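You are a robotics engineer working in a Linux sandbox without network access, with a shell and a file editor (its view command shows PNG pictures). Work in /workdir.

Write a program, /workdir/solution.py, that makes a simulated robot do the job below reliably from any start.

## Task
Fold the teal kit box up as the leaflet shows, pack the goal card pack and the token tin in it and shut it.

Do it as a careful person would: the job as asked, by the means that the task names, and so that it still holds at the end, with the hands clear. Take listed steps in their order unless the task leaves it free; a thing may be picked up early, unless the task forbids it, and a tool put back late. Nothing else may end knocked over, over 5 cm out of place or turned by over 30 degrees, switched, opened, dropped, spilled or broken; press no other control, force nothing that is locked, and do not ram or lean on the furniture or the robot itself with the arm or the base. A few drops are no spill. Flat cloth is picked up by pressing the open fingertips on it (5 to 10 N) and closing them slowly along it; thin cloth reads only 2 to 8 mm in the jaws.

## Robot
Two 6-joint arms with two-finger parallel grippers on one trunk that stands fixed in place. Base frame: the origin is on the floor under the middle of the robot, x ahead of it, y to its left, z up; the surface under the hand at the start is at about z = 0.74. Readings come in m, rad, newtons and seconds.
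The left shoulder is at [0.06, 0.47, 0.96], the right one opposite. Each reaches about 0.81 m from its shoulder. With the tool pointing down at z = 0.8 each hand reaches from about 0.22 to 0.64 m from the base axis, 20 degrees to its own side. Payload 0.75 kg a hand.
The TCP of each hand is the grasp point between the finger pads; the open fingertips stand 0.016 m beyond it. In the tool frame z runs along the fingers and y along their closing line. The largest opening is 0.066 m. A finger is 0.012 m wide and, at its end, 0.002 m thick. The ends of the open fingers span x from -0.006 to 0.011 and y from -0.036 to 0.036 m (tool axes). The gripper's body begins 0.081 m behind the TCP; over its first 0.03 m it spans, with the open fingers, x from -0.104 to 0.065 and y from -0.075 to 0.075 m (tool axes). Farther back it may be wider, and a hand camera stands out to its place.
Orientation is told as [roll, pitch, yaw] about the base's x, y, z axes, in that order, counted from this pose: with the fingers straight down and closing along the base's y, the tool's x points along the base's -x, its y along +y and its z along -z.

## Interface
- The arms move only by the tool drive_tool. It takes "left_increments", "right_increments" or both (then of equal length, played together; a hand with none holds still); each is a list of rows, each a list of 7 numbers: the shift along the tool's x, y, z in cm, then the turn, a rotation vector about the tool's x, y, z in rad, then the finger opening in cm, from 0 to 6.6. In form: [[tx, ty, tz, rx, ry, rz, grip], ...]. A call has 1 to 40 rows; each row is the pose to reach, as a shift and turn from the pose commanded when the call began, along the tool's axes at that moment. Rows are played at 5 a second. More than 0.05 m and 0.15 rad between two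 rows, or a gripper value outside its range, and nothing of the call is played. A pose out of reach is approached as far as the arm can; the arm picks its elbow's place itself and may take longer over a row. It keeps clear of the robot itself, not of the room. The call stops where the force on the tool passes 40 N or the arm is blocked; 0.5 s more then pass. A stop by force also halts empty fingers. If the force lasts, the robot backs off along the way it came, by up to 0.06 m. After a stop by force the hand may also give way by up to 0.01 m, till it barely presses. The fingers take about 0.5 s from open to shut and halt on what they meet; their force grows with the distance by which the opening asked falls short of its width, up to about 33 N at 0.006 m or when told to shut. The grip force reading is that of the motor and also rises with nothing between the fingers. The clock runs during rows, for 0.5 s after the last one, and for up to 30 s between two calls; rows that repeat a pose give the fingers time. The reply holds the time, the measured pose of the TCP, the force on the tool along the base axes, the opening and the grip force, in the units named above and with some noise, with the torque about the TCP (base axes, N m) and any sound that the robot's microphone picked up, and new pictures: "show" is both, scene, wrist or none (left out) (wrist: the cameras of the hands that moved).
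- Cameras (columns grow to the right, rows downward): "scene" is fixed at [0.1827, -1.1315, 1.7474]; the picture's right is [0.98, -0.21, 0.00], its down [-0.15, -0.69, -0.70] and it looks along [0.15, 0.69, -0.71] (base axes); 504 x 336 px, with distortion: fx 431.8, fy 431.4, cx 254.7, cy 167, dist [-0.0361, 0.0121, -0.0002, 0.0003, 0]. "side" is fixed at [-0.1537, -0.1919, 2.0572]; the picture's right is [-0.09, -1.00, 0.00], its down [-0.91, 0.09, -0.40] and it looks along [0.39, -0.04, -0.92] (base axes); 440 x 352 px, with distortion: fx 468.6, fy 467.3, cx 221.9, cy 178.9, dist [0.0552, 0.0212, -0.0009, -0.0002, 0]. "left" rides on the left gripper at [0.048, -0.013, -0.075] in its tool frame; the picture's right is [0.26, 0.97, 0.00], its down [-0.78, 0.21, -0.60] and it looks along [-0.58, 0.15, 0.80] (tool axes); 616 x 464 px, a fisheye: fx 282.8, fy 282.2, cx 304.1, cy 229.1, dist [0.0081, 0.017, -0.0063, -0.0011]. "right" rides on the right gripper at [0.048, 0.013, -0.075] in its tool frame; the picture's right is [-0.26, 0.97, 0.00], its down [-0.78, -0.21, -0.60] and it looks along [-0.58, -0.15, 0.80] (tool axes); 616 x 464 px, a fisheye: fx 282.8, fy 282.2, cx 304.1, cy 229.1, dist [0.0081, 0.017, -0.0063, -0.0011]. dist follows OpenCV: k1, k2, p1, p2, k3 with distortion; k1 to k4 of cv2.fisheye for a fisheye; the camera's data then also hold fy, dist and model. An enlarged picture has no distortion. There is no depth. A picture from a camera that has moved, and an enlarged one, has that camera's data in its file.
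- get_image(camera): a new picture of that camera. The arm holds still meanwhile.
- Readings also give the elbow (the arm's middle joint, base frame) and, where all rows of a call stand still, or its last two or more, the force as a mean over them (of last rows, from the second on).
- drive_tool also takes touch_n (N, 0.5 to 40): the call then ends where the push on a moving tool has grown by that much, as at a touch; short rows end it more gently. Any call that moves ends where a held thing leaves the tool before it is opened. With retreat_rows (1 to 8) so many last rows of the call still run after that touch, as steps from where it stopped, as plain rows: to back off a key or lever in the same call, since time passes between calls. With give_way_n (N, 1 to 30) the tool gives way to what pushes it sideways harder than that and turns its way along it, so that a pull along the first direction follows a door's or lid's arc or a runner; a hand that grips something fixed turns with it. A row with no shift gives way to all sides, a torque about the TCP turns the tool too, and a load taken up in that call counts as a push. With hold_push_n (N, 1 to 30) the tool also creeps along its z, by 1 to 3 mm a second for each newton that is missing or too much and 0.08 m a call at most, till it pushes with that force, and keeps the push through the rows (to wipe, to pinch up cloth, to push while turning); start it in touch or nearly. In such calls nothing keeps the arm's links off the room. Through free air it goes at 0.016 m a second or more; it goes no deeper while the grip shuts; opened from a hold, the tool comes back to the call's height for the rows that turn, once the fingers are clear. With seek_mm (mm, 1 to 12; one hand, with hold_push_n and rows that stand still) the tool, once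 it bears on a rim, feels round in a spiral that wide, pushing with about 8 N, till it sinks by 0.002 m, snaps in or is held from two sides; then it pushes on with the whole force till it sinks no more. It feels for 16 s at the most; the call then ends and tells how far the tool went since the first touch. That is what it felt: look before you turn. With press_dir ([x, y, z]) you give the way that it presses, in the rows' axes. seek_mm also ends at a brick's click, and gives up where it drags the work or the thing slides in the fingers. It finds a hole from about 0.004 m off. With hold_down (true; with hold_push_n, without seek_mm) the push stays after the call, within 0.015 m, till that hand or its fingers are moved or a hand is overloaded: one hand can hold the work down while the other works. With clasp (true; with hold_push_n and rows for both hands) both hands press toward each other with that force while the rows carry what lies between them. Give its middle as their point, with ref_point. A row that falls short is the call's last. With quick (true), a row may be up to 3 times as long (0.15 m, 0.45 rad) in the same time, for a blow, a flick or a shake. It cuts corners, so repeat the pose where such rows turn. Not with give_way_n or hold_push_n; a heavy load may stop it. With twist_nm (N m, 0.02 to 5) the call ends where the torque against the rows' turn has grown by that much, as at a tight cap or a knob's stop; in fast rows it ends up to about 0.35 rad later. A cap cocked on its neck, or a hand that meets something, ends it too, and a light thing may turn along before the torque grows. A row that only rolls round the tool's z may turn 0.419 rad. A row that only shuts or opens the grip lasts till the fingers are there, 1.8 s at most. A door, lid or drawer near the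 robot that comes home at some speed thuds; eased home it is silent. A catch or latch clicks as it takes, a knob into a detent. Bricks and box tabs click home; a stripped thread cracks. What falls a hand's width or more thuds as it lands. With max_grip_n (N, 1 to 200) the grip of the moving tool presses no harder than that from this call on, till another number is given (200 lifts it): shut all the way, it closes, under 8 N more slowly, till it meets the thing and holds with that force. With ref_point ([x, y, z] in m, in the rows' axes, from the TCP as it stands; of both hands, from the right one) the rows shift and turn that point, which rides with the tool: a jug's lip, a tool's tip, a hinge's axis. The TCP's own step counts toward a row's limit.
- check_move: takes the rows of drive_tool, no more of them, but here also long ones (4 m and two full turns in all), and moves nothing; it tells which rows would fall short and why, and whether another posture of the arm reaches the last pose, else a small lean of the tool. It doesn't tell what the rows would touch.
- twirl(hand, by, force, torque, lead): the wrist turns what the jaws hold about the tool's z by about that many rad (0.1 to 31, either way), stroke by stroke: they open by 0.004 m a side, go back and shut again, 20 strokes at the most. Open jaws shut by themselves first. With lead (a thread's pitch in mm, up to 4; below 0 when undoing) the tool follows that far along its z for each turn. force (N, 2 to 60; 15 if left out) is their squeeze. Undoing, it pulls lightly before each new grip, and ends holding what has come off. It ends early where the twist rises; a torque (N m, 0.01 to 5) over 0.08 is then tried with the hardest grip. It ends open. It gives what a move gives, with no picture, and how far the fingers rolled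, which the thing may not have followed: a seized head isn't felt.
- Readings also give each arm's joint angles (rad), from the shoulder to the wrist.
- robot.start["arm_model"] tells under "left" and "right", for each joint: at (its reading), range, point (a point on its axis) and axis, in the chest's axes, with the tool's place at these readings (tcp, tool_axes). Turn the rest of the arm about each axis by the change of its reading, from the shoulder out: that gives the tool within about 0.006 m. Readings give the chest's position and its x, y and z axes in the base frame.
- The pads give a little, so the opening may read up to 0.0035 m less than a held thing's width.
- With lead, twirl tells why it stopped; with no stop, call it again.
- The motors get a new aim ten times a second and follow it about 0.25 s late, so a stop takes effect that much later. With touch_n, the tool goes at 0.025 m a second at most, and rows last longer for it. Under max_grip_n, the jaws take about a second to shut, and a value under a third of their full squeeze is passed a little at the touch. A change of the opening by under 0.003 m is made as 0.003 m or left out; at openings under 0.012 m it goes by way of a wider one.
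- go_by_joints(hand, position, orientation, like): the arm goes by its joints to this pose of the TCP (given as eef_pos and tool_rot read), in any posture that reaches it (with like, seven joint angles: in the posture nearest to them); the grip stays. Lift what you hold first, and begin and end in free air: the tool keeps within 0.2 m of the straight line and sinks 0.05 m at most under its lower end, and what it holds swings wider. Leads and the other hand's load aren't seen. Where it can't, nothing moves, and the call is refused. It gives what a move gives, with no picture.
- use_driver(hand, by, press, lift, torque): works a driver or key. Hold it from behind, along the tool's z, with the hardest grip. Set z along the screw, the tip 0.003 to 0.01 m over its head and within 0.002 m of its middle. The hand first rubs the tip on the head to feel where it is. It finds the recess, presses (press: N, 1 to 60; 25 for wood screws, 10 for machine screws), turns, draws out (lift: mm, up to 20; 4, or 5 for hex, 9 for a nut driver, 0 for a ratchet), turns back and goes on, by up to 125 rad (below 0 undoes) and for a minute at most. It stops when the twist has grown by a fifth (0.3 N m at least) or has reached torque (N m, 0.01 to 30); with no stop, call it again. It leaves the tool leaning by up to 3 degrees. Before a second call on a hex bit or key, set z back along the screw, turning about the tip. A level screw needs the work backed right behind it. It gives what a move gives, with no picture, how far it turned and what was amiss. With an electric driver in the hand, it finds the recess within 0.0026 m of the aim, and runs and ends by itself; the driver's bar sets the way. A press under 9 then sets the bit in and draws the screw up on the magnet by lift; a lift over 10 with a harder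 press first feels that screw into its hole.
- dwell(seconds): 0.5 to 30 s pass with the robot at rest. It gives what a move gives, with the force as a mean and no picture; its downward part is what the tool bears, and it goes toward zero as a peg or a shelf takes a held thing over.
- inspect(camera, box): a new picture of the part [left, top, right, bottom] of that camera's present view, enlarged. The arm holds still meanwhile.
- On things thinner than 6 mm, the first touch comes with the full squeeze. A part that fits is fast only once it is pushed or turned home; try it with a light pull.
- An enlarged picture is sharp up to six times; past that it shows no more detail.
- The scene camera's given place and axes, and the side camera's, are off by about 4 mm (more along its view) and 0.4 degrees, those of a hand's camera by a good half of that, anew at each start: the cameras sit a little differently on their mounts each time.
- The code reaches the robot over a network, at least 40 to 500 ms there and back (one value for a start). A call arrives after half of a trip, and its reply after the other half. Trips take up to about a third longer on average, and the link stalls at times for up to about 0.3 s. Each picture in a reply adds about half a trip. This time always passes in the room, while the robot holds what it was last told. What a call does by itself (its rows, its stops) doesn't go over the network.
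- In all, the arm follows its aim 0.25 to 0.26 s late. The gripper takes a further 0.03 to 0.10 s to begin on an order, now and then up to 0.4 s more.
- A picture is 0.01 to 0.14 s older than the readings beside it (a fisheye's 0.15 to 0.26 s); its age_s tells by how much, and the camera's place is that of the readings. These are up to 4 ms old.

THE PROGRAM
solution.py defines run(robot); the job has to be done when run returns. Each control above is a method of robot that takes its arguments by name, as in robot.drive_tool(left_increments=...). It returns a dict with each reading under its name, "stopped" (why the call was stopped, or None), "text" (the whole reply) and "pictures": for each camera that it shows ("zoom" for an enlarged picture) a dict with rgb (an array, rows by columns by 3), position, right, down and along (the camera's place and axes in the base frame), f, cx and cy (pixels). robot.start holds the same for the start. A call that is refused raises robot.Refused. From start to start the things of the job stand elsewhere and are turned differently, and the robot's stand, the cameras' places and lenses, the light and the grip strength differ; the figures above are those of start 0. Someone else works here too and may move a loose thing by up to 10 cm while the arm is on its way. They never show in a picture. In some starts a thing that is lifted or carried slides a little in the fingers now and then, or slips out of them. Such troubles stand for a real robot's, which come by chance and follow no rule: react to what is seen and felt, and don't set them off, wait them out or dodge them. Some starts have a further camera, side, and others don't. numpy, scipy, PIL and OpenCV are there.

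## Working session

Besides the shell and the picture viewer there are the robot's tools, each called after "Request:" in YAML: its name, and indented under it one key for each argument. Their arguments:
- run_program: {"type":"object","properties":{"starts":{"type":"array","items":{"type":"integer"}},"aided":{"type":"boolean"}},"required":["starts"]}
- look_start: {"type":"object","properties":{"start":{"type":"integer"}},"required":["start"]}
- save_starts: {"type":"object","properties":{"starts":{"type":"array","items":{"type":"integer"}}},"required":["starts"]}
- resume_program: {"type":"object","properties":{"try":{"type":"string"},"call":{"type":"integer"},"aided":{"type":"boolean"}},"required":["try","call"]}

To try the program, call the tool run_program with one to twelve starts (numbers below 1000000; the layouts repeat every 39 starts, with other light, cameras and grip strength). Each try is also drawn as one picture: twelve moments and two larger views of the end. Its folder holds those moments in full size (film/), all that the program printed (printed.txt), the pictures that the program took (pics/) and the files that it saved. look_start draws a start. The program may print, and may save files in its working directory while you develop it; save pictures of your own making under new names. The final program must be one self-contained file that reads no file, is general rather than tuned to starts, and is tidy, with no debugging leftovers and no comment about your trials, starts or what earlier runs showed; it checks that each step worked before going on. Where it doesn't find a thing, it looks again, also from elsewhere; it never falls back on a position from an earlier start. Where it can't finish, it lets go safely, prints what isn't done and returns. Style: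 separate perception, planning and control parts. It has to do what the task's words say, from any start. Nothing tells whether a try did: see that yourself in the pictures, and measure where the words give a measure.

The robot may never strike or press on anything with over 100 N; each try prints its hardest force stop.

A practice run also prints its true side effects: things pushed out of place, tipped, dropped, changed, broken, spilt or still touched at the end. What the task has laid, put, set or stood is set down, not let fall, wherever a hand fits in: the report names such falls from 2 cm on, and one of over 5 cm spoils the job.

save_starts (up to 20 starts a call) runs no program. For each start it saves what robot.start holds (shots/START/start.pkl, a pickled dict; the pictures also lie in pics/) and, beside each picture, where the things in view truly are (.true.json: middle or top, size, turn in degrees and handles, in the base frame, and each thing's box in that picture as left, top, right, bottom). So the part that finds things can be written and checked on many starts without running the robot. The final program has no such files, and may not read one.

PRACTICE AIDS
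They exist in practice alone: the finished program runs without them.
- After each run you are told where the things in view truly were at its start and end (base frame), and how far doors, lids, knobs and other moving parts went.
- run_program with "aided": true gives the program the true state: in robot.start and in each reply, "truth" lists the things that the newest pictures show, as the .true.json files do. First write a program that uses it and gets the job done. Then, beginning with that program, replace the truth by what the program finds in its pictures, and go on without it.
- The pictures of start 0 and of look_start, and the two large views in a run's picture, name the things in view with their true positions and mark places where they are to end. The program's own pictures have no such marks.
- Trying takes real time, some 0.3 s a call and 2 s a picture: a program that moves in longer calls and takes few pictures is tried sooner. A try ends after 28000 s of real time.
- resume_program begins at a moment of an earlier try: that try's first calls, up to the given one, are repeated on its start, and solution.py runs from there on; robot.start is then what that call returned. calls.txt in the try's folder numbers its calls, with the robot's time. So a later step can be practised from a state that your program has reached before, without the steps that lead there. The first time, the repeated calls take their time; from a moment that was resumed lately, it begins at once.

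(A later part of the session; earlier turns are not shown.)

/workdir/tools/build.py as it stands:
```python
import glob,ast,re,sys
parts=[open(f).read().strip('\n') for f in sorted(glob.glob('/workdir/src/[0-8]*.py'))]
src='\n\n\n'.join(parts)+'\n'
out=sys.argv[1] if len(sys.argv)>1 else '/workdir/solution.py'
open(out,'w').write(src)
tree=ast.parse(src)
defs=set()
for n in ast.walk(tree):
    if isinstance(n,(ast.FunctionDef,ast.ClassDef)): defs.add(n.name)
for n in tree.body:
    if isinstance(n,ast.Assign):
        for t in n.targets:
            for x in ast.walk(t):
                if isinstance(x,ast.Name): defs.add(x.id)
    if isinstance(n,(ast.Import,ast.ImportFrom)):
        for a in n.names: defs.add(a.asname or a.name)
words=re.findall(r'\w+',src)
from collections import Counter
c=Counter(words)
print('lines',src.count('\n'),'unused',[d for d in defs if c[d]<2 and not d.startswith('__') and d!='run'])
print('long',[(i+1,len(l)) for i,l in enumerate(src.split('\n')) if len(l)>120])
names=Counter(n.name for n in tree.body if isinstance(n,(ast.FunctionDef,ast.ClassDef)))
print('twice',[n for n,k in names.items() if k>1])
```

Request:
resume_program:
  try: "099_start41"
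  call: 49
  aided: true

```text
start 41: the program ran to its end; ended at 204 s after 66 calls; force stops 0; side effects: none; picture: runs/100_start41/film.png
truly, at the start (base frame, m): teal kit box middle [0.32, 0.034, 0.741], turned -37.0 degrees; goal card pack middle [0.571, -0.126, 0.749], turned -87.0 degrees; teal kit box inside top [0.321, 0.035, 0.743], turned -37.0 degrees; token tin middle [0.547, -0.004, 0.749], turned -156.0 degrees; hub disc middle [0.35, -0.9, 0.745], turned -90.0 degrees; teal kit box left side middle [0.235, 0.098, 0.741], turned to 0.0 degrees (shut 90.0, open 0.0); teal kit box left back ear middle [0.291, 0.171, 0.741], turned to 0.0 degrees (shut 90.0, open 0.0); wheel leaflet middle [0.529, -0.915, 0.873], turned -90.0 degrees; red wedge middle [0.235, -0.929, 0.757], turned 90.0 degrees; teal kit box back wall middle [0.376, 0.108, 0.741], turned to -0.0 degrees (shut 90.0, open 0.0); teal kit box left front ear middle [0.178, 0.021, 0.741], turned to -0.0 degrees (shut 90.0, open 0.0); teal kit box front wall middle [0.263, -0.041, 0.741], turned to -0.0 degrees (shut 90.0, open 0.0); teal kit box left lid wing middle [0.354, 0.238, 0.741], turned to 0.0 degrees (shut 90.0, open 0.0); box leaflet middle [0.529, -0.475, 0.873], turned -90.0 degrees; teal kit box wall top middle [0.248, -0.06, 0.741], turned to -0.0 degrees (shut 90.0, open 0.0); teal kit box lid middle [0.429, 0.179, 0.741], turned to -0.0 degrees (shut 90.0, open 0.0)
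truly, at the end (base frame, m): teal kit box middle [0.348, 0.036, 0.742], turned -24.0 degrees; goal card pack middle [0.571, -0.126, 0.749], turned -87.0 degrees; teal kit box inside top [0.349, 0.038, 0.743], turned -24.0 degrees; token tin middle [0.547, -0.004, 0.749], turned -156.0 degrees; teal kit box lid flap middle [0.45, 0.269, 0.797], turned to 1.4 degrees (shut 90.0, open 0.0); teal kit box right front ear middle [0.392, -0.087, 0.763], turned to -8.5 degrees (shut 90.0, open 0.0); teal kit box lid middle [0.419, 0.198, 0.766], turned to 21.7 degrees (shut 90.0, open 0.0); teal kit box left lid wing middle [0.332, 0.239, 0.767], turned to 0.1 degrees (shut 90.0, open 0.0); teal kit box right side middle [0.427, 0.002, 0.763], turned to 84.8 degrees (shut 90.0, open 0.0); teal kit box back wall middle [0.386, 0.122, 0.742], turned to -0.0 degrees (shut 90.0, open 0.0); teal kit box right lid wing middle [0.508, 0.162, 0.767], turned to 0.0 degrees (shut 90.0, open 0.0); teal kit box front wall middle [0.311, -0.049, 0.742], turned to 0.4 degrees (shut 90.0, open 0.0); teal kit box wall top middle [0.301, -0.072, 0.742], turned to 0.5 degrees (shut 90.0, open 0.0); teal kit box inner wall middle [0.291, -0.094, 0.743], turned to 1.1 degrees (shut 90.0, open 0.0); teal kit box right back ear middle [0.468, 0.084, 0.762], turned to -11.4 degrees (shut 90.0, open 0.0); teal kit box left back ear middle [0.289, 0.163, 0.743], turned to 1.4 degrees (shut 90.0, open 0.0)
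truly, parts that move: teal kit box left side turns from 90 (shut) to 0 (open) degrees: 0 at the start, 0 to 1.2 on the way, 1.2 at the end; teal kit box left back ear turns from 90 (shut) to 0 (open) degrees: 0 at the start, 0 to 1.4 on the way, 1.4 at the end; teal kit box back wall turns from 90 (shut) to 0 (open) degrees: -0 at the start, -1.6 to 0.6 on the way, -0 at the end; teal kit box left front ear turns from 90 (shut) to 0 (open) degrees: -0 at the start, -0 to -0 on the way, 0 at the end; teal kit box front wall turns from 90 (shut) to 0 (open) degrees: -0 at the start, -2.5 to 0.4 on the way, 0.4 at the end; teal kit box left lid wing turns from 90 (shut) to 0 (open) degrees: 0 at the start, 0 to 0.1 on the way, 0.1 at the end; teal kit box wall top turns from 90 (shut) to 0 (open) degrees: -0 at the start, -0.1 to 0.5 on the way, 0.5 at the end; teal kit box lid turns from 90 (shut) to 0 (open) degrees: -0 at the start, -0 to 29.5 on the way, 21.7 at the end
```

```bash
cd /workdir && cut -c1-200 runs/100_start41/out.txt; ls runs/100_start41/pics | grep png | tr '\n' ' '
```

```text
  act m25 more 0
    163.3 l(0 140 110)e(1 -1 1)f(0 0 0)w0 F(-5 0 1)g22 r(143 -94 110)e(-1 0 0)f(0 0 0)w66 F(1 0 2)g0 Fs=51 Ffe=9 Fbe=1 fw=0 bw=0 lid=21 (348 36 -23 z1 t0)
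    167.6 r(122 -58 8)e(-1 0 -1)f(0 0 0)w66 F(-3 -6 4)g0 Fs=51 Ffe=9 Fbe=1 fw=0 bw=0 lid=21 (348 36 -23 z1 t0)
    172.3 l(-29 24 2)e(-3 -1 -1)f(0 0 -21)w51 F(3 -5 24)g0 Fs=51 Ffe=9 Fbe=1 fw=0 bw=0 lid=21 (349 36 -23 z0 t0)
    174.0 r(113 -58 11)e(0 1 0)f(0 0 0)w66 F(5 6 -7)g0 l(-29 24 2)e(-3 -1 -1)f(0 0 -21)w51 F(3 -5 24)g0 Fs=51 Ffe=9 Fbe=1 fw=0 bw=0 lid=21 (349 36 -23 z0 t0)
    175.7 r(109 -58 19)e(0 -1 -2)f(0 0 0)w66 F(5 8 -7)g0 l(-29 24 2)e(-3 -1 -1)f(0 0 -21)w51 F(1 -4 25)g0 Fs=53 Ffe=9 Fbe=1 fw=0 bw=0 lid=21 (349 36 -23 z0 t0)
    177.3 r(103 -58 25)e(-1 -2 -3)f(-2 -1 1)w66 F(8 8 -9)g0 l(-29 24 2)e(-3 -1 -1)f(1 0 -21)w51 F(-3 -4 24)g0 Fs=74 Ffe=9 Fbe=1 fw=0 bw=0 lid=21 (348 36 -23 z0 t0)
    179.0 r(95 -58 30)e(-4 2 3)f(-4 -1 0)w59 F(8 6 -5)g0 l(-29 24 2)e(-3 -1 -1)f(3 0 -21)w52 F(-3 -4 25)g1 Fs=101 Ffe=9 Fbe=1 fw=0 bw=0 lid=21 (348 36 -23 z0 t0)
    180.8 r(86 -58 32)e(1 -2 3)f(-5 0 -2)w50 F(11 6 -3)g0 l(-29 24 2)e(-3 0 -1)f(3 0 -20)w52 F(-7 -3 25)g1 Fs=106 Ffe=9 Fbe=1 fw=-1 bw=0 lid=21 (348 36 -24 z1 t0)
    182.4 r(77 -58 31)e(6 -1 2)f(-5 2 -6)w45 F(11 4 -1)g0 l(-29 24 2)e(-3 -1 -1)f(3 -1 -20)w52 F(-4 0 27)g2 Fs=115 Ffe=8 Fbe=1 fw=-2 bw=1 lid=21 (348 36 -24 z1 t1)
    184.1 r(69 -58 28)e(0 -1 2)f(-5 2 -9)w45 F(9 5 3)g0 l(-29 24 2)e(-3 0 -1)f(3 -1 -18)w52 F(-3 0 25)g2 Fs=138 Ffe=-8 Fbe=-8 fw=0 bw=0 lid=22 (348 36 -24 z0 t0)
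    185.7 r(66 -58 26)e(2 -1 2)f(-4 2 -12)w45 F(7 4 6)g0 l(-29 24 2)e(-3 0 -1)f(2 -1 -18)w52 F(-2 -1 25)g2 Fs=142 Ffe=-15 Fbe=-15 fw=0 bw=0 lid=22 (348 36 -24 z0 t0)
    187.2 r(63 -58 24)e(5 -1 1)f(-3 2 -14)w44 F(6 1 18)g0 l(-29 24 2)e(-3 0 -1)f(2 -1 -18)w52 F(-3 0 23)g2 Fs=146 Ffe=-23 Fbe=-26 fw=0 bw=0 lid=22 (348 36 -24 z0 t0)
    188.6 r(61 -58 21)e(7 -1 3)f(-2 2 -14)w43 F(6 -1 20)g0 l(-29 24 2)e(-3 0 -1)f(1 -1 -18)w51 F(-4 1 21)g0 Fs=146 Ffe=-22 Fbe=-27 fw=0 bw=0 lid=22 (348 36 -24 z0 t0)
    189.9 r(61 -58 21)e(7 -2 3)f(-2 2 -14)w43 F(5 -3 23)g0 l(-29 24 2)e(-3 0 -1)f(1 -1 -18)w51 F(0 -2 22)g0 Fs=146 Ffe=-22 Fbe=-28 fw=0 bw=0 lid=22 (348 36 -24 z0 t0)
    193.6 r(98 -58 52)e(-2 1 0)f(0 0 0)w62 F(-4 -7 3)g0 l(-29 24 2)e(-3 0 -1)f(0 0 -18)w51 F(1 -3 22)g0 Fs=85 Ffe=-8 Fbe=-11 fw=0 bw=0 lid=22 (348 36 -24 z0 t0)
    196.7 l(-29 24 92)e(1 -1 1)f(0 0 0)w51 F(0 0 -4)g0 r(125 -58 110)e(-1 0 1)f(0 0 0)w62 F(1 0 -5)g0 Fs=85 Ffe=-8 Fbe=-11 fw=0 bw=0 lid=22 (348 36 -24 z1 t0)
  204 see (348 40 -24) moved (-1 0 0) true(348 36 -24 z1 t0) Fs=85/84 Ffe=11/-8 Fbe=-1/-11 s94
DONE
t 204 wall 80 cpu 6 calls 66
068_left.png 068_right.png 069_left.png 069_right.png 071_right.png 072_left.png 073_scene.png 075_right.png 076_left.png 077_scene.png 079_right.png 080_left.png 081_scene.png 083_right.png 084_left.png 085_scene.png 087_right.png 088_left.png 089_scene.png 091_right.png 092_left.png 093_scene.png 095_right.png 096_left.png 097_scene.png 099_right.png 100_left.png 101_scene.png 103_right.png 104_left.png 105_scene.png 107_right.png 108_left.png 109_scene.png 111_right.png 112_left.png 113_scene.png 115_right.png 116_left.png 117_scene.png 119_right.png 120_left.png 121_scene.png 123_right.png 124_left.png 125_scene.png 127_right.png 128_left.png 129_scene.png 131_right.png 132_left.png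 133_scene.png 134_left.png 134_right.png 135_left.png 135_right.png 
```

```bash
cd /workdir && ls src tools && wc -l src/*.py && python3 tools/build.py /tmp/sol_check.py && cat solution.py | head -20
```

```text
src:
00_head.py
10_models.py
12_hand.py
20_camera.py
22_tracker.py
24_calib.py
26_scene.py
30_mover.py
32_steps.py
33_stages.py
34_planner.py
36_views.py
50_control.py
60_job.py

tools:
__pycache__
an4.py
an4b.py
bind.py
brief.py
brief.sh
build.py
clear.py
colour_data.py
corner.py
debug.py
dry.py
fake.py
flow.py
holder.py
hover.py
last.sh
lay.py
lib.py
loads.py
lock.sh
maps.py
marks.py
mont.py
par.sh
probe.py
replay.py
resets.py
seg.py
stub.py
sub.py
things.py
things2.py
top.py
track.py
wing_holder.py
    86 src/00_head.py
   306 src/10_models.py
    21 src/12_hand.py
    90 src/20_camera.py
   200 src/22_tracker.py
    42 src/24_calib.py
   103 src/26_scene.py
    77 src/30_mover.py
   400 src/32_steps.py
   197 src/33_stages.py
   396 src/34_planner.py
    33 src/36_views.py
   226 src/50_control.py
   255 src/60_job.py
  2432 total
lines 2442 unused []
long []
twice []
exec(open('/workdir/tools/debug.py').read())
def run(robot): debug(robot,resume='099',first=once,forces=1,camera='right left scene',watch=['far front ear','far back ear','front wall','back wall','lid'])
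```

```bash
cd /workdir && cat src/32_steps.py
```

```text
# ======================================================================================
# Planning: the hands' moves for each fold
# ======================================================================================

PRESS = 21.0
SHUT = 0.0
HEEL, TOE = (9, 0, 16), (-3, 0, 16)     # the fingertips' edges that touch first when the tool is pitched
ROLLED = 57                             # the most that a hand can roll with a fingertip on the table


def springy(angle):
    """The part of a first fold that springs back."""
    return min(angle, 22.5 + 0.325 * (angle - 22.5))


def direction(degrees, s=1):
    """A direction in the v-z plane, counted from the v axis (s = 1) or from its opposite (s = -1)."""
    return vec(0, s * cos(degrees), sin(degrees))


class Crease(namedtuple("Crease", "pivot flat raised radius offset stiffness rest lowest")):
    """A panel that a fingertip pushes round its crease, from the direction flat toward raised.

    The fingertip stays at a radius from the crease and an offset behind the panel.
    """

    def axes(self, angle):
        flat, raised = vec(*self.flat), vec(*self.raised)
        return np.array([cos(angle) * flat + sin(angle) * raised, cos(angle) * raised - sin(angle) * flat,
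                         np.cross(flat, raised)])

    def at(self, angle):
        point = self.pivot + vec(self.radius, -self.offset, 0) @ self.axes(angle)
        return np.maximum(point, (-np.inf, -np.inf, self.lowest))

    def angle_at(self, point):
        along, above, _ = self.axes(0) @ (point - self.pivot)
        return wrap((np.arctan2(above, along) + np.arctan2(self.offset, self.radius)) / DEG - 90) + 90

    def force(self, angle):
        return vec(0, self.stiffness * np.clip(angle - self.rest, 0, springy(angle)) / self.radius, 0)


def press_on(spot, force=PRESS):
    return [Way(spot + 28 * UP, step=14), Way(spot + 8 * UP, step=10), Way(spot, step=3), Way(force=-force * UP)]


def lift_off(spot, height=90):
    return [Way(force=FREE), Way(spot + 25 * UP, step=10), Way(spot + height * UP)]


def capped(vector, limit):
    return vector * min(1, limit / (length(vector) + 1e-9))


def swing(hands, hand, crease, angles, limit=6, posture=lambda angle: Way()):
    """Push a panel through the angles or till it jams, adding the force that turns out to be missing.

    Returns the last angle, and the last force in the crease's axes.
    """
    extra, patience = np.zeros(3), ATTEMPTS
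    while len(angles):
        angle, axes = angles[0], crease.axes(angles[0])
        own = np.clip(axes @ extra, (-limit, -limit, -2), (0, limit, 2))    # none of it goes toward the panel's edge
        force = (crease.force(angle) + own) @ axes
        hands.move(**{hand: [posture(angle)._replace(at=crease.at(angle), force=force, step=3.5)],
                      OTHER[hand]: [hands.bracing(OTHER[hand], force)]})
        if hands.tip(OTHER[hand])[2] > hands.aim(OTHER[hand])[2] + 8 or hands.load(OTHER[hand]) < 7:
            raise Trouble("the box isn't held down")
        if hands.load(hand) > 9 + 3 * limit:
            break
        extra, reached = own @ axes + 0.7 * hands.missing(hand), crease.angle_at(hands.tip(hand))
        if patience and reached + 12 < angle < 135:
            patience -= 1
        else:
            angles = [later for later in angles[1:] if later > reached + 3]
    return angle, axes @ force


def overfold(hands, hand, crease, first, peak, back, limit=6, posture=lambda angle: Way(), lift=0):
    """Bend a crease so far that it stays where it should, and let it spring back.

    The finger lifts on its way back, so that it can't unbend a panel whose edge it has passed.
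    """
    first = min(max(first, crease.rest - 15), peak - 30)
    angles = [*np.linspace(first, peak - 21, int((peak - 21 - first) / 17) + 2), peak - 14, peak - 7, peak, peak]
    peak, force = swing(hands, hand, crease, angles, limit, posture)
    ways = [posture(angle)._replace(at=crease.at(angle) + rise * UP, force=share * force @ crease.axes(angle), step=5)
            for angle, share, rise in zip(np.linspace(peak, back, 4)[1:], (0.5, 0.2, 0), (lift / 2, lift, lift))]
    hands.move(**{hand: ways, OTHER[hand]: [hands.bracing(OTHER[hand], way.force) for way in ways]})


def strain(hands, steps, limit, tries=1):
    """Take both hands through pairs of waypoints, adding the forces that turn out to be missing."""
    extra = {hand: np.zeros(3) for hand in HANDS}
    for ways in steps:
        guided = [hand for hand, way in ways.items() if way.at is not None]
        for _ in range(tries):
            hands.move(**{hand: [way._replace(force=way.force + extra[hand])] for hand, way in ways.items()})
            for hand in guided:
                extra[hand] = capped(extra[hand] + 0.65 * hands.missing(hand), limit)
            if all(length(hands.tip(hand) - hands.aim(hand)) < 5 for hand in guided):
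                break


def on_lid(u, radius, angle):
    return vec(u, LID_V, 2) + radius * direction(angle)


def crease_lid(hands, peak):
    """Lift the lid by its flap, beyond the table's end, while the back wall is held down."""
    u, spot = 30, vec(-55, 98, 2)

    def arc(first, last, count, step):
        return [Way(on_lid(u, 147, angle) - 5 * UP, step=step) for angle in np.linspace(first, last, count)]

    hands.approach(left=Way((u, 305, 110), attitude(0, 0, -55), (3, 33, 16), OPEN),
                   right=Way(spot + (0, -30, 80), attitude(90, 42), HEEL, SHUT))
    hands.move(left=[Way((u, 305, 40)), Way((u, 300, -14), step=8), Way((u, 262, -14), step=8)],
               right=press_on(spot, 14))
    hands.go(LEFT, *arc(0, peak, 13, 10), Way(), *arc(peak, 25, 7, 14), Way((u, 305, 70), step=12))
    hands.move(left=[Way((u, 305, 150))], right=lift_off(spot))


OVER_LID = Way((0, 140, 110), attitude(-90, 5), TIP, SHUT)
FRONT_RIDGE, RIDGE_PRESS = vec(0, -62, 45), 15.0
OVER_RIDGE = Way(FRONT_RIDGE + (0, -10, 70), attitude(-90, -40), TOE, OPEN)


def reach_under(hands, panel, ways):
    """Get the right hand's lower finger under a panel. Pressing the creased lid down tips the blank up for that."""
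    if hands.work[panel] < 28:
        hands.go(LEFT, Way(on_lid(0, 40, 50), step=15), *[Way(on_lid(0, 40, a), step=5) for a in (35, 20, 7)],
                 Way(force=-2 * UP))
    hands.go(RIGHT, *ways)
    if hands.work[panel] < 28:
        hands.go(LEFT, Way(force=FREE), *[Way(on_lid(0, 40, a), step=5) for a in (25, 45)], Way((0, 140, 75), step=15))


def fold_side(hands, s, peak):
    def posture(angle):
        """The upper finger comes down once the side has passed it, which leaves room for the other hand."""
        grip = np.interp(angle, (75, 110), (OPEN, 46))
        return Way(point=(3, -grip / 2 - 2, 4), grip=grip)

    name, v, spot = SIDE_NAME[s] + " side", -58, vec(-29 * s, 24, 2)
    hands.approach(left=OVER_LID, right=Way((143 * s, v - 36, 110), attitude(27 * s, 0, ROLLED), (3, -35, 4), OPEN))
    reach_under(hands, name, [Way((143 * s, v - 36, 30), step=15), Way((142 * s, v - 34, 11), step=8),
                              Way((122 * s, v, 8), step=8)])
    hands.go(LEFT, Way(spot + 65 * UP, attitude(-90, 20), HEEL, 52), *press_on(spot))
    crease = Crease((FLOOR_U * s, v, MID), (s, 0, 0), UP, 29, 9.35, 3.4, hands.work[name], 8)
    overfold(hands, RIGHT, crease, 30, peak, 80, 6, posture, 24)
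    hands.move(left=lift_off(spot), right=[Way((120 * s, v, 62), step=6), Way((125 * s, v, 110))])


def fold_ear(hands, s, f, peak):
    """Push the front (f = -1) or back (f = 1) ear of a side round, while the other hand holds the opposite wall."""
    hand, name = (LEFT if f > 0 else RIGHT), f"{SIDE_NAME[s]} {END_NAME[f]} ear"
    side, spot, press = min(hands.work[SIDE_NAME[s] + " side"], 88), vec(0, -92 * f, 2), PRESS
    holder = Way(spot + 90 * UP, attitude(90 * f, 20), HEEL, OPEN)
    rise = max(90 - side, 18)       # keeps the ear's tip out of the slots in the floor
    if hands.work.rolled():
        holder, spot, press, rise = OVER_RIDGE, FRONT_RIDGE, RIDGE_PRESS, 4
    inward = vec(-s * cos(rise), 0, sin(rise))
    pivot = vec(FLOOR_U * s, EAR_V * f, MID) + 17 * vec(s * cos(side), 0, sin(side))
    crease = Crease(pivot, (0, f, 0), inward, 35, 8, 1.1, hands.work[name], 10)

    def posture(angle):
        lean = vec(s * np.interp(angle, (25, 90, 150), (23, 0, -20)), f * np.interp(angle, (0, 70), (10, 20)))
        return Way(axes=leaning(-55 * f * (s > 0), length(lean), np.arctan2(lean[1], lean[0]) / DEG))

    first = max(crease.rest - 25, 0)
    entry = crease._replace(offset=22).at(first)
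    hands.approach(**{hand: Way(entry + 90 * UP, posture(first).axes, (3, 0, 14), SHUT), OTHER[hand]: holder})
    hands.move(**{hand: [Way(entry + 40 * UP), Way(entry, step=10)], OTHER[hand]: press_on(spot, press)})
    overfold(hands, hand, crease, first + 20, peak, 70, 3, posture)
    clear = crease._replace(offset=16).at(65)
    hands.move(**{hand: [Way(clear, step=6), Way(clear + 90 * UP, step=15)], OTHER[hand]: lift_off(spot)})


def on_inner_wall(wall, top, inner, radius):
    """A point in the inner wall at given hinge angles, and the direction in which folding moves it."""
    point = vec(0, -FLOOR_V, MID) + WALL * direction(wall, -1) + WALL_TOP * direction(wall + top, -1)
    return point + radius * direction(wall + top + inner, -1), direction(wall + top + inner + 90, -1)


def crease_inner_wall(hands):
    """Pinch the inner wall and turn it up, so that it will lean inward once the front wall stands."""
    pinch = vec(0, -141, 28)

    def turned(wall, top, inner, share=1.0):
        return Way(on_inner_wall(wall, top, inner, 19.6)[0], attitude(0, 0, 90 - wall - top - inner), TIP,
                   force=-2.8 * share * UP, step=4, turn=0.1)

    hands.approach(left=OVER_LID, right=Way((0, -205, 80), attitude(0, 0, ROLLED), (3, -33, 16), OPEN))
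    reach_under(hands, "front wall", [Way((0, -200, 38), step=12), Way(pinch, step=10)])
    hands.move(left=[Way((0, 170, 130))],
               right=[*[Way(pinch, point=(3, -w / 2, 16), grip=w) for w in (55, 44, 33, 22, 12)],
                      Way(pinch, point=(3, -1, 16), grip=SHUT, rows=4)])
    hands.go(RIGHT, turned(8, 16, 28), turned(3, 20, 50), turned(2, 22, 75), turned(2, 22, 95), Way(rows=2),
             turned(2, 12, 75, 0.5), turned(2, 4, 52, 0), Way(grip=30, rows=3))
    hands.go(RIGHT, Way(hands.aim(RIGHT) + (0, -25, 40), step=10), Way(hands.aim(RIGHT) + (0, -40, 80)))


def rolled(u, top, inner):
    """The right hand with one fingertip on the inner wall and the other behind the upright front wall."""
    height, radius = 27, 30
    point, push = on_inner_wall(90, top, inner, radius)
    force = 3.6 * max(inner - 54, 0) / radius * push
    raising = point[2] * force[1] - (point[1] + FLOOR_V) * force[2]
    force += (0, max(140 - raising, 0) / height, 0)
    upper, lower = point - MID * push + (u, 0, 0), vec(u, -FLOOR_V - MID, height)
    span = upper - lower
    return Way((upper + lower) / 2, attitude(0, 0, min(np.arctan2(span[2], span[1]) / DEG, ROLLED)), TIP,
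               length(span), force, 4, 0.1)


ROLL_DOWN = (-58, 43, 24, 34, 4), (-58, 37, 14, 31, 7), (-59, 31, 8, 28, 10), (-60, 27, 4, 24, 11)


def roll_front(hands, u):
    """Raise the front wall and roll the inner wall down over the ears; the right hand ends up pinching both.

    Meanwhile the wall has to lean out a little: leaning in, it would keep the sides from coming upright.
    """
    def toward(v, z):
        """The ears give way only bit by bit, so the hand is never sent far below where it is."""
        return u, v, max(z, hands.tip(RIGHT)[2] - 15)

    spot, lean = vec(-6, 34, 2), 4
    hands.approach(left=OVER_LID, right=Way((u, -175, 90), attitude(0, 0, ROLLED), (3, -33, 16), OPEN))
    reach_under(hands, "front wall", [Way((u, -175, 60)), Way((u, -98, 18), step=10)])
    hands.go(LEFT, Way(spot + 80 * UP, attitude(-90, 31), HEEL, SHUT), *press_on(spot))
    crease = Crease((u, -FLOOR_V, MID), (0, -1, 0), UP, 28, 2, 3.4, hands.work["front wall"], 5)
    swing(hands, RIGHT, crease, (45, 60, 73, 82), 4)
    push = vec(0, 4.5, 0)
    hands.move(left=[hands.bracing(LEFT, push)], right=[Way((u, -69, 35), force=push, step=3), Way(rows=2)])
    hands.work = hands.work.shifted((0, np.clip(hands.tip(RIGHT)[1] + FLOOR_V, -4, 8) - lean, 0))
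    hands.go(RIGHT, *[Way((u, -FLOOR_V, 36), point=(3, -grip / 2, 16), grip=grip, force=0.7 * push)
                      for grip in (59, 52, 46)])
    ways = [rolled(u, 0, 60), rolled(u, 3, 75)]
    strain(hands, ({RIGHT: way, LEFT: hands.bracing(LEFT, way.force)} for way in ways), 2)
    for v, z, roll, grip, weight in ROLL_DOWN:
        if hands.width(RIGHT) > hands.pose[RIGHT].grip + 4:
            raise Trouble("the inner wall is wedged between the fingers")
        force = vec(0, 1.5 - 0.5 * weight, -weight)
        hands.move(left=[hands.bracing(LEFT, force)],
                   right=[Way(toward(v, z), attitude(0, 0, roll), TIP, grip, force, 2, 0.05)])
    for _ in range(2 * ATTEMPTS):
        hands.go(RIGHT, Way(grip=SHUT, rows=6))
        width = hands.width(RIGHT)
        if width < 11:
            break
        hands.go(RIGHT, Way(toward(width / 2 - FLOOR_V, 20), force=(0, -1, -10), grip=width + 6, rows=4))
    if hands.tip(RIGHT)[2] > 36:
        raise Trouble("the inner wall doesn't pass the ears")
    pinch = vec(u, lean - 68.5, np.clip(hands.tip(RIGHT)[2], 5, 25))
    hands.move(left=[Way(force=FREE), Way(spot + (0, 8, 20), step=10), Way(spot + (-20, 30, 65))],
               right=[Way(pinch + (0, 2, 0), force=FREE), Way(pinch, attitude(0, 0, 3)), Way(pinch, attitude())])
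    if hands.width(RIGHT) > 14:
        raise Trouble("the inner wall doesn't go down")


def lock_front(hands):
    """Roll the front wall over and press on its ridge till the tabs click home."""
    def press(hand, spot, force):
        hands.go(hand, Way(spot + 30 * UP), Way(spot + 8 * UP, step=8), Way(spot, step=2), Way(force=-force * UP))

    u, posture, clicks = 50, leaning(-90, 18, 170), hands.clicks
    pinched = not hands.work.rolled()
    if pinched:
        roll_front(hands, u)
        hands.go(LEFT, Way((-62, 55, 80), posture, TIP))
    else:
        hands.approach(left=Way((-62, -50, 110), posture, TIP, SHUT), right=Way((u, -68, 110), attitude(), TIP, SHUT))
    v = hands.tip(RIGHT)[1] + 0.5
    press(LEFT, vec(-62, v, 47), 18)
    for force in (18, 25, 28) * pinched:
        hands.go(LEFT, Way(force=-force * UP))
        hands.go(RIGHT, Way(grip=12, rows=5))
        if hands.clicks > clicks:
            break
        hands.go(RIGHT, Way(grip=SHUT, rows=4))
    if pinched:
        hands.go(RIGHT, Way(grip=30, rows=3), Way((u, v, 85), step=12))
    if hands.clicks < clicks + 2:
        hands.go(RIGHT, Way(grip=SHUT, rows=2))
        press(RIGHT, vec(u, v, 46), 18)
        hands.move(**{hand: [Way(force=-27 * UP), Way(rows=3)] for hand in HANDS})
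        hands.go(RIGHT, *lift_off(vec(u, v, 46), 40))
    hands.move(left=[Way(force=FREE)], right=[Way((u + 15, v - 45, 115))])
    hands.go(LEFT, Way((-64, v, 72), step=10), Way((-70, 70, 130)))


ABOVE_LID = Way((0, 155, 105), attitude(0, 0, 32), TIP, SHUT)


def hold_lid(hands, u=0):
    """Press the lid flat; the box tips up, and the hand passes between its back ears."""
    hands.go(RIGHT, Way(on_lid(u, 61, 40), step=12), *[Way(on_lid(u, 61, a), step=6) for a in (28, 14, 0)],
             Way(force=-PRESS * UP))


def free_lid(hands):
    hands.go(RIGHT, Way(force=FREE), *[Way(on_lid(0, 61, a), step=7) for a in (14, 28, 45)],
             ABOVE_LID._replace(step=12))


def fold_wing(hands, s, peak):
    def posture(angle):
        """The upper finger comes down once the wing has passed it, which leaves room for the other hand."""
        grip = np.interp(angle, (60, 100), (56, 40))
        return Way(point=(3, grip / 2 + 2, 4), grip=grip)

    name, v = SIDE_NAME[s] + " wing", 220
    hands.approach(left=Way((126 * s, v + 50, 140), attitude(-22 * s, 0, -ROLLED), (3, 30, 4), 56), right=ABOVE_LID)
    hands.go(LEFT, Way((128 * s, v + 50, 55), step=15), Way((124 * s, v + 30, 35), step=10),
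             Way((110 * s, v, 11), step=8))
    hold_lid(hands, 9 * (s < 0))
    crease = Crease((WING_U * s, v, MID), (s, 0, 0), UP, 26, 9.35, 3.2, hands.work[name], 11)
    overfold(hands, LEFT, crease, 35, peak, 95, 6, posture, 18)
    hands.move(left=[Way((100 * s, v, 60), step=6), Way((100 * s, v + 30, 130))], right=[hands.bracing(RIGHT)])
    free_lid(hands)


def fold_flap(hands, peak):
    u = 46
    hands.approach(left=Way((u, 320, 130), attitude(0, 0, -ROLLED), (3, 34, 15), OPEN), right=ABOVE_LID)
    hands.go(LEFT, Way((u, 330, 45), step=15), Way((u, 274, 10), step=8))
    hold_lid(hands)
    overfold(hands, LEFT, Crease((u, FLAP_V, MID), (0, 1, 0), UP, 26, 2.35, 3.2, hands.work["flap"], 2), 35, peak, 60)
    hands.move(left=[Way((u, 285, 45), step=6), Way((u, 300, 130))], right=[hands.bracing(RIGHT)])
    free_lid(hands)


def behind_lid(wall, lid, radius, offset=2.5):
    """A point behind the lid at given hinge angles, and the direction in which shutting moves it."""
    push = direction(wall + lid + 90)
    return vec(0, FLOOR_V, MID) + WALL * direction(wall) + radius * direction(wall + lid) - offset * push, push


def raise_back_wall(hands):
    """Slide the fingertips down behind the lid and push the back wall upright."""
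    spot = vec(0, -18, 2)
    hands.approach(left=Way((0, 310, 130), attitude(-90, 49), TOE, SHUT),
                   right=Way(spot + 110 * UP, attitude(-90, -24), TOE, OPEN))
    hands.move(left=[Way((0, 290, 35), step=15), Way((0, 215, 20), step=8)], right=press_on(spot))
    hands.go(LEFT, *[Way(behind_lid(wall, lid, 100)[0], step=8) for wall, lid in ((0, 24), (3, 37), (5, 50), (7, 58))],
             Way(behind_lid(7, 58, 60)[0], step=8), Way(behind_lid(7, 58, 30)[0], force=(0, -2, 0), step=6),
             Way((0, 116, 10), force=(0, -3, 0), step=4))

    def pushed(angle, radius=33, share=1.0):
        push = direction(angle + 90)
        force = share * (3.4 * springy(angle) / radius * push - (0, 1.5 * (angle < 40), 0))
        return Way(vec(0, FLOOR_V, MID) + radius * direction(angle) - (6 - angle / 18) * push, force=force, step=4)

    ways = [pushed(22, 38), pushed(34, 35), pushed(50), pushed(70), pushed(90), pushed(93)]
    strain(hands, ({LEFT: way, RIGHT: hands.bracing(RIGHT, way.force)} for way in ways), 5)
    hands.move(left=[pushed(80, share=0.6), pushed(60, share=0.2), pushed(40, share=0), Way((0, 150, 35))],
               right=[hands.bracing(RIGHT)])
    hands.move(left=[Way((0, 230, 90)), Way((0, 250, 200))], right=lift_off(spot, 110))


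def spanning(lid, force):
    """The left hand with its lower finger behind the upright back wall and its upper one on the lid."""
    points = np.array([behind_lid(90, lid, radius, 2.35)[0] for radius in np.linspace(40, 66, 261)])
    back = FLOOR_V + MID - points[:, 1]
    down = np.sqrt(np.maximum((OPEN + 1) ** 2 - back ** 2, 0))
    i = np.abs(points[:, 2] - down - (24 + 0.4 * (90 - lid))).argmin()
    return Way(points[i], attitude(0, 0, -np.arctan2(down[i], back[i]) / DEG), force=vec(*force), step=3, turn=0.06)


def shut_lid(hands):
    """Bring the lid over, bend the flap in behind the front wall and press the lid home."""
    def pushed(wall, lid, roll):
        point, push = behind_lid(wall, lid, 58, 2.35)
        return Way(point, attitude(0, 0, -roll), force=3.4 * max(lid - 33, 0) / 58 * push, step=5)

    edge = vec(0, -45, 46)
    if hands.work.shut():
        hands.approach(right=OVER_RIDGE._replace(at=edge + 80 * UP, axes=attitude(-90, -25)))
        hands.go(RIGHT, Way(edge + 45 * UP), Way(edge, step=4), Way(force=-16 * UP), Way(rows=3), *lift_off(edge))
        return
    hands.approach(left=Way((0, 240, 200), attitude(0, 0, -48), (3, -34, 16), OPEN), right=OVER_RIDGE)
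    hands.move(left=[Way((0, 200, 120)), Way((0, 160, 100))], right=press_on(FRONT_RIDGE, RIDGE_PRESS))
    hands.go(LEFT, pushed(35, 28, 48), pushed(48, 33, 48), pushed(60, 38, 46), pushed(75, 44, 42), pushed(85, 50, 38),
             pushed(90, 56, 35), spanning(62, (0, -1.5, -1.6)))
    hands.move(left=[Way(force=-1.6 * UP)], right=[Way(force=FREE)])
    hands.go(RIGHT, Way((0, -68, 54), step=5), Way((0, -84, 57), step=6), Way((0, -95, 70), attitude(-90, -25), step=8))
    tucks = [(62, -76, 68, 0, 1.6), (62, -69, 63, 1.5, 1.6), (62, -62, 59, 2.8, 1.6), (62, -57, 56, 3.2, 1.6),
             (62, -57, 56, 3.2, 1.6), (67, -56, 51, 3.5, 3), (72, -56, 50, 3.5, 7), (77, -57, 50, 4, 9),
             (81, -61, 50, 3, 10)]
    strain(hands, [{LEFT: spanning(lid, (0, -push, -weight)),
                    RIGHT: Way((0, v, z), force=vec(0, push, 0.2 * weight * (lid > 62)), step=3)}
                   for lid, v, z, push, weight in tucks], 4)
    hands.move(left=[spanning(86, (0, 0, -10))], right=[Way((0, -75, 53), force=FREE, step=4)])
    hands.go(RIGHT, Way((0, -75, 85), step=8), Way(edge + 39 * UP, step=8), Way(edge, step=4), Way(force=-6 * UP))
    start = hands.aim(LEFT)
    hands.go(LEFT, Way(force=FREE), Way(start + (0, 10, 25), step=4), Way(start + (0, 90, 120)))
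    hands.go(RIGHT, Way(force=FREE), Way(edge + 14 * UP, step=2), Way(edge + 54 * UP, step=8), Way((0, -120, 130)))
```

```bash
cd /workdir && cat tools/par.sh && cat src/00_head.py src/60_job.py
```

```text
export OMP_NUM_THREADS=1 OPENBLAS_NUM_THREADS=1; (python $1 0 1 2 3 4 5 6 7 8 9 > /tmp/a.txt 2>&1 & python $1 10 11 12 13 14 15 16 17 18 19 > /tmp/b.txt 2>&1; wait); cat /tmp/a.txt /tmp/b.txt
"""Fold the teal kit box, pack the card pack and the token tin in it, and shut it.

Lengths are in mm, angles in degrees (joint angles in rad), forces in N.
Box frame: the origin lies on the table under the middle of the box floor, v points
to the lid, u to the far side (to the right, seen from the box's front) and z up.
"""
import re
from collections import Counter, namedtuple
from contextlib import suppress
from functools import partial
from itertools import product

import cv2
import numpy as np
from scipy.ndimage import map_coordinates
from scipy.optimize import least_squares
from scipy.spatial import cKDTree
from scipy.spatial.transform import Rotation

LEFT, RIGHT = "left", "right"
HANDS = (LEFT, RIGHT)
OTHER = {LEFT: RIGHT, RIGHT: LEFT}
DEG = np.pi / 180
TABLE = 740.0
ATTEMPTS = 4
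UP = np.array([0.0, 0.0, 1.0])
TOOL_DOWN = np.diag([-1.0, 1.0, -1.0])


class Trouble(Exception):
    """A step did not work."""


class Stopped(Trouble):
    """The robot ended a move early."""


def vec(*values):
    return np.array(values, float)


def sin(degrees):
    return np.sin(degrees * DEG)


def cos(degrees):
    return np.cos(degrees * DEG)


def wrap(degrees, period=360):
    return (degrees + period / 2) % period - period / 2


def rotation(vector):
    return cv2.Rodrigues(np.array(vector, float))[0]


def rotation_vector(matrix):
    return Rotation.from_matrix(matrix).as_rotvec()


def about(axis, degrees):
    """Rotation about the x (0), y (1) or z (2) axis; an array of angles gives a stack."""
    c, s = cos(np.asarray(degrees, float)), sin(np.asarray(degrees, float))
    i, j = (axis + 1) % 3, (axis + 2) % 3
    matrix = np.zeros(c.shape + (3, 3))
    matrix[..., axis, axis] = 1
    matrix[..., i, i] = matrix[..., j, j] = c
    matrix[..., j, i], matrix[..., i, j] = s, -s
    return matrix


def attitude(heading=0, pitch=0, roll=0):
    """Tool axes: pitch points the fingers along the heading, roll to its left."""
    return about(2, heading) @ about(0, roll) @ about(1, -pitch) @ TOOL_DOWN


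def leaning(heading, by, toward):
    """Tool axes with the wrist leant by an angle toward a compass direction."""
    return rotation(vec(-sin(toward), cos(toward), 0) * by * DEG) @ attitude(heading)


def length(vectors):
    return np.linalg.norm(vectors, axis=-1)


# ======================================================================================
# The job
# ======================================================================================

class Job:
    """Keeps what is known of the scene and works through the stages, looking after each."""

    def __init__(self, robot):
        self.calibrations = {hand: Calibration(hand, robot.start) for hand in HANDS}
        self.hands = Hands(robot, self.calibrations, self.check_box)
        self.box, self.room, self.planner = Box(), None, None
        self.things = {thing.name: thing for thing in (PACK, TIN)}
        self.finished, self.doubted = 0, None

    def attempt(self, action, *arguments):
        """Run an action; if it goes wrong, get the hands clear. Tells whether it ran through."""
        try:
            action(*arguments)
            return True
        except Trouble as trouble:
            print(f"Trying again: {trouble}")
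            self.hands.back_off()
            return False

    # ---- looking

    def photograph(self, *viewpoints):
        """Take a picture with each hand from each pair of waypoints."""
        pictures = []
        for ways in viewpoints:
            self.hands.work = GROUND
            if not any(self.attempt(partial(self.hands.travel, rest=2, show="wrist", **ways)) for _ in range(ATTEMPTS)):
                raise Trouble("the hands can't get to where they look from")
            pictures += [(hand, self.hands.reply["pictures"][hand]) for hand in ways]
        return pictures

    def views(self, pictures):
        return [View(picture, self.calibrations[hand]) for hand, picture in pictures]

    def survey(self):
        """Find the blank, calibrate the arms on it, and find the room and the things."""
        for hand in HANDS:
            self.hands.reset(hand)
        for aside_by in (0, 0, 120, -120):
            middle = Box((340, aside_by, 0))
            pictures = self.photograph(lookouts(middle))
            self.box = locate_box(self.views(pictures), middle, 240, 90)
            pictures += self.photograph(*[lookouts(self.box, shift, angles) for shift, angles in SURVEY])
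            self.box, agreeing = calibrate(pictures, self.calibrations, self.box)
            self.hands.recalibrated()
            if agreeing > 0.75:
                break
            for calibration in self.calibrations.values():
                calibration.errors = np.zeros_like(calibration.errors)
            self.hands.recalibrated()
        else:
            raise Trouble("the flat box isn't seen clearly")
        for hand, calibration in self.calibrations.items():
            calibration.wood = wood_colour(self.views(pair for pair in pictures if pair[0] == hand), self.box)
        views = self.views(pictures)
        self.room = find_room(views, self.box)
        self.find_things(views, list(self.things))

    def look(self, guess, loose=()):
        """Measure the box again, and the things as far as they are in view. Returns the views."""
        before, riding = self.box, [thing for thing in self.things.values() if self.packed(thing)]
        for outward in (0, 0, 60, 120):
            views = self.views(self.photograph(nodding(guess, -9, outward), nodding(guess, 9, outward)))
            self.box = track_box(views, guess, loose)
            if teal_share(views, self.box) < 0.65:
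                guess = locate_box(views, guess, 240, 90)
            elif length(self.box.place[:2] - guess.place[:2]) > 70:
                guess = self.box
            else:
                break
        else:
            raise Trouble("the box isn't found")
        self.things.update({thing.name: thing.riding(before, self.box) for thing in riding})
        if not self.box.shut():
            for name, thing in self.things.items():
                self.things[name] = find_thing(views, thing, self.box, self.room) or thing
        return views

    def confirm(self, work, seen_in_place):
        """Break off if something isn't seen in its place, unless a look has just found it there after such a doubt."""
        doubted, self.doubted = self.doubted, None
        if not seen_in_place and (doubted is None or length(doubted - work.place[:2]) > 10):
            self.doubted = work.place[:2]
            raise Trouble(f"the {work.name} may have moved")

    def check_box(self, pictures):
        """Make sure from close above that the box is still in its place."""
        views = self.views(pictures)
        found, fit = locate_box(views, self.box, 108, 14, 2), overlap(views, self.box)
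        elsewhere = length(found.place[:2] - self.box.place[:2]) > 15 and overlap(views, found) > fit + 0.02
        self.confirm(self.box, fit > 0.4 and not elsewhere)

    def find_things(self, views, names):
        """Find things, if need be from more and more places; at last a thing that is partly in glare will do."""
        for name in names:
            search = [(*viewpoint, least) for least in (0.55, 0.35) for viewpoint in SEARCH]
            found = find_thing(views, self.things[name], self.box, self.room)
            while not found:
                if not search:
                    raise Trouble(f"the {name} isn't found")
                pitch, outward, least = search.pop(0)
                views = views[-2:] + self.views(self.photograph(nodding(self.box, pitch, outward)))
                found = find_thing(views, self.things[name], self.box, self.room, least=least)
            self.things[name] = found

    def packed(self, thing):
        u, v = np.abs(self.box.to_own(thing.outline())).max(0)[:2]
        return self.box.rolled() and u < 74 and v < 58

    def loose_things(self):
        return [thing for thing in self.things.values() if not self.packed(thing)]

    def others(self, thing):
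        return [other for other in self.things.values() if other.name != thing.name]

    # ---- shifting the box and the things

    def hovering(self, work, holds):
        """Waypoints for the hands above their holds; an idle hand keeps out of the way."""
        self.hands.work = work
        return {hand: aside(self.box, hand, work) for hand in HANDS} | {hold.hand: hover(hold) for hold in holds}

    def slide_box(self, place, options):
        """Slide the box toward a place by the best of some sets of holds. Tells whether the move ran through."""
        holds, place = self.planner.box_move(options, self.box, place, self.loose_things())

        def action():
            self.hands.approach(**self.hovering(self.box, holds))
            if holds[0].grips:
                tow(self.hands, holds[0], place)
            else:
                slide(self.hands, holds, place)

        before, ran = self.box, self.attempt(action)
        self.look(self.box.moved(place) if ran else self.box)
        self.planner.learn(holds, before, self.box, place, ran)
        return ran

    def straighten_sides(self):
        """Pinch the sides upright: where they lean out, their ears stick up and block the inner wall."""
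        for s, name in SIDE_NAME.items():
            pinches = pinches_on_side(s, (0, 25, -25), (0, 14, 26))
            for _ in range(ATTEMPTS - 1):
                if self.slide_box(self.box.place.copy(), pinches) and self.box[name + " side"] > 73:
                    break

    def shift_thing(self, shift):
        """Carry out a planned shift, after a close look at the thing from above."""
        thing, hold = shift.thing, shift.hold

        def action():
            self.hands.travel(rest=2, show="wrist", **self.hovering(thing, [hold]))
            views = self.views([(hold.hand, self.hands.reply["pictures"][hold.hand])])
            seen = find_thing(views, thing, self.box, self.room, 30)
            in_place = seen and length(seen.place[:2] - thing.place[:2]) < 20
            self.confirm(thing, in_place)
            seen = seen if in_place else thing
            turn = 0 if thing.round else wrap(seen.place[2] - thing.place[2], 180)
            self.hands.work = seen = seen.moved((*seen.place[:2], thing.place[2] + turn))
            if hold.grips:
                route = self.planner.route(seen.place, shift.place, self.box, self.others(thing))
                transfer(self.hands, hold, route, shift.base)
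            else:
                slide(self.hands, [hold], shift.place)

        ran = self.attempt(action)
        self.find_things(self.look(self.box), [thing.name])
        self.planner.learn([hold], thing, self.things[thing.name], shift.place, ran)

    def make_room(self, stages):
        """Shift things and the box till the first of the stages can be done."""
        planner, stage = self.planner, stages[0]
        for _ in range(4 * ATTEMPTS):
            things = self.loose_things()
            margin = planner.margin(stage, self.box.place, things)
            if margin >= ENOUGH:
                return
            thing = planner.in_the_way(stages, self.box, things)
            shift = thing and planner.toward_parking(thing, stages, self.box, self.others(thing))
            if shift and shift.matters():
                self.shift_thing(shift)
                continue
            place = planner.station(stages, self.box, things)
            there = (np.abs(place - self.box.place) < (4, 4, 2)).all() and margin > HOPELESS
            if there or planner.suits(stage, self.box.place, things) or planner.margin(stage, place, things) < HOPELESS:
                break
            self.slide_box(place, holds_on_box(self.box))
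        if planner.margin(stage, self.box.place, self.loose_things()) <= HOPELESS:
            raise Trouble(f"there is no room to {stage.name}")

    # ---- the stages

    def prepare(self, stages):
        """Make good the folds that the first of the stages needs, and get the box into place for it."""
        stage = stages[0]
        for earlier in STAGES:
            if earlier.hinge in stage.needs and self.box[stage.hinge] < 20 and not earlier.done(self.box, 3):
                self.fold([earlier, *stages])
        self.make_room(stages)
        if stage.step is lock_front and not self.box.rolled():
            self.straighten_sides()

    def fold(self, stages):
        """Do the first of the stages till it is seen to be done, bending further if it springs back too far."""
        stage, more, clicks = stages[0], 0, self.hands.clicks
        for tries in range(1, ATTEMPTS + 2):
            self.prepare(stages)
            self.hands.work = self.box
            ran = self.attempt(stage.act, self.hands, more)
            self.look(stage.expected(self.box), stage.goals)
            heard = self.hands.clicks >= clicks + stage.clicks
            if stage.done(self.box, 2 * max(tries - 2, 0)) and (heard or tries >= 3):
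                return
            aim, angle = stage.goals[stage.hinge][1], self.box[stage.hinge]
            if ran and angle > aim - 22:
                more += np.clip((aim - angle) / 0.7, 0, 20)
        raise Trouble(f"could not {stage.name}")

    def pack(self, stages):
        for _ in range(5 * ATTEMPTS):
            if not self.loose_things():
                return
            self.make_room(stages)
            shifts = (self.planner.toward_berth(thing, self.box, self.others(thing)) for thing in self.loose_things())
            shift = next(filter(None, shifts), None)
            if not shift:
                break
            self.shift_thing(shift)
        raise Trouble("could not pack the box")

    def work(self):
        if not self.planner:
            self.survey()
            self.planner = Planner(self.room)
        while self.finished < len(STAGES):
            stages = STAGES[self.finished:]
            (self.fold if stages[0].goals else self.pack)(stages)
            self.planner.failures.clear()
            self.finished += 1


def run(robot):
    job = Job(robot)
    try:
        job.work()
        print("The box is folded, packed and shut.")
    except (Trouble, robot.Refused) as trouble:
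        print(f"Giving up: {trouble}. Not done: {', '.join(stage.name for stage in STAGES[job.finished:])}.")
        with suppress(Trouble, robot.Refused):
            job.hands.back_off()
```

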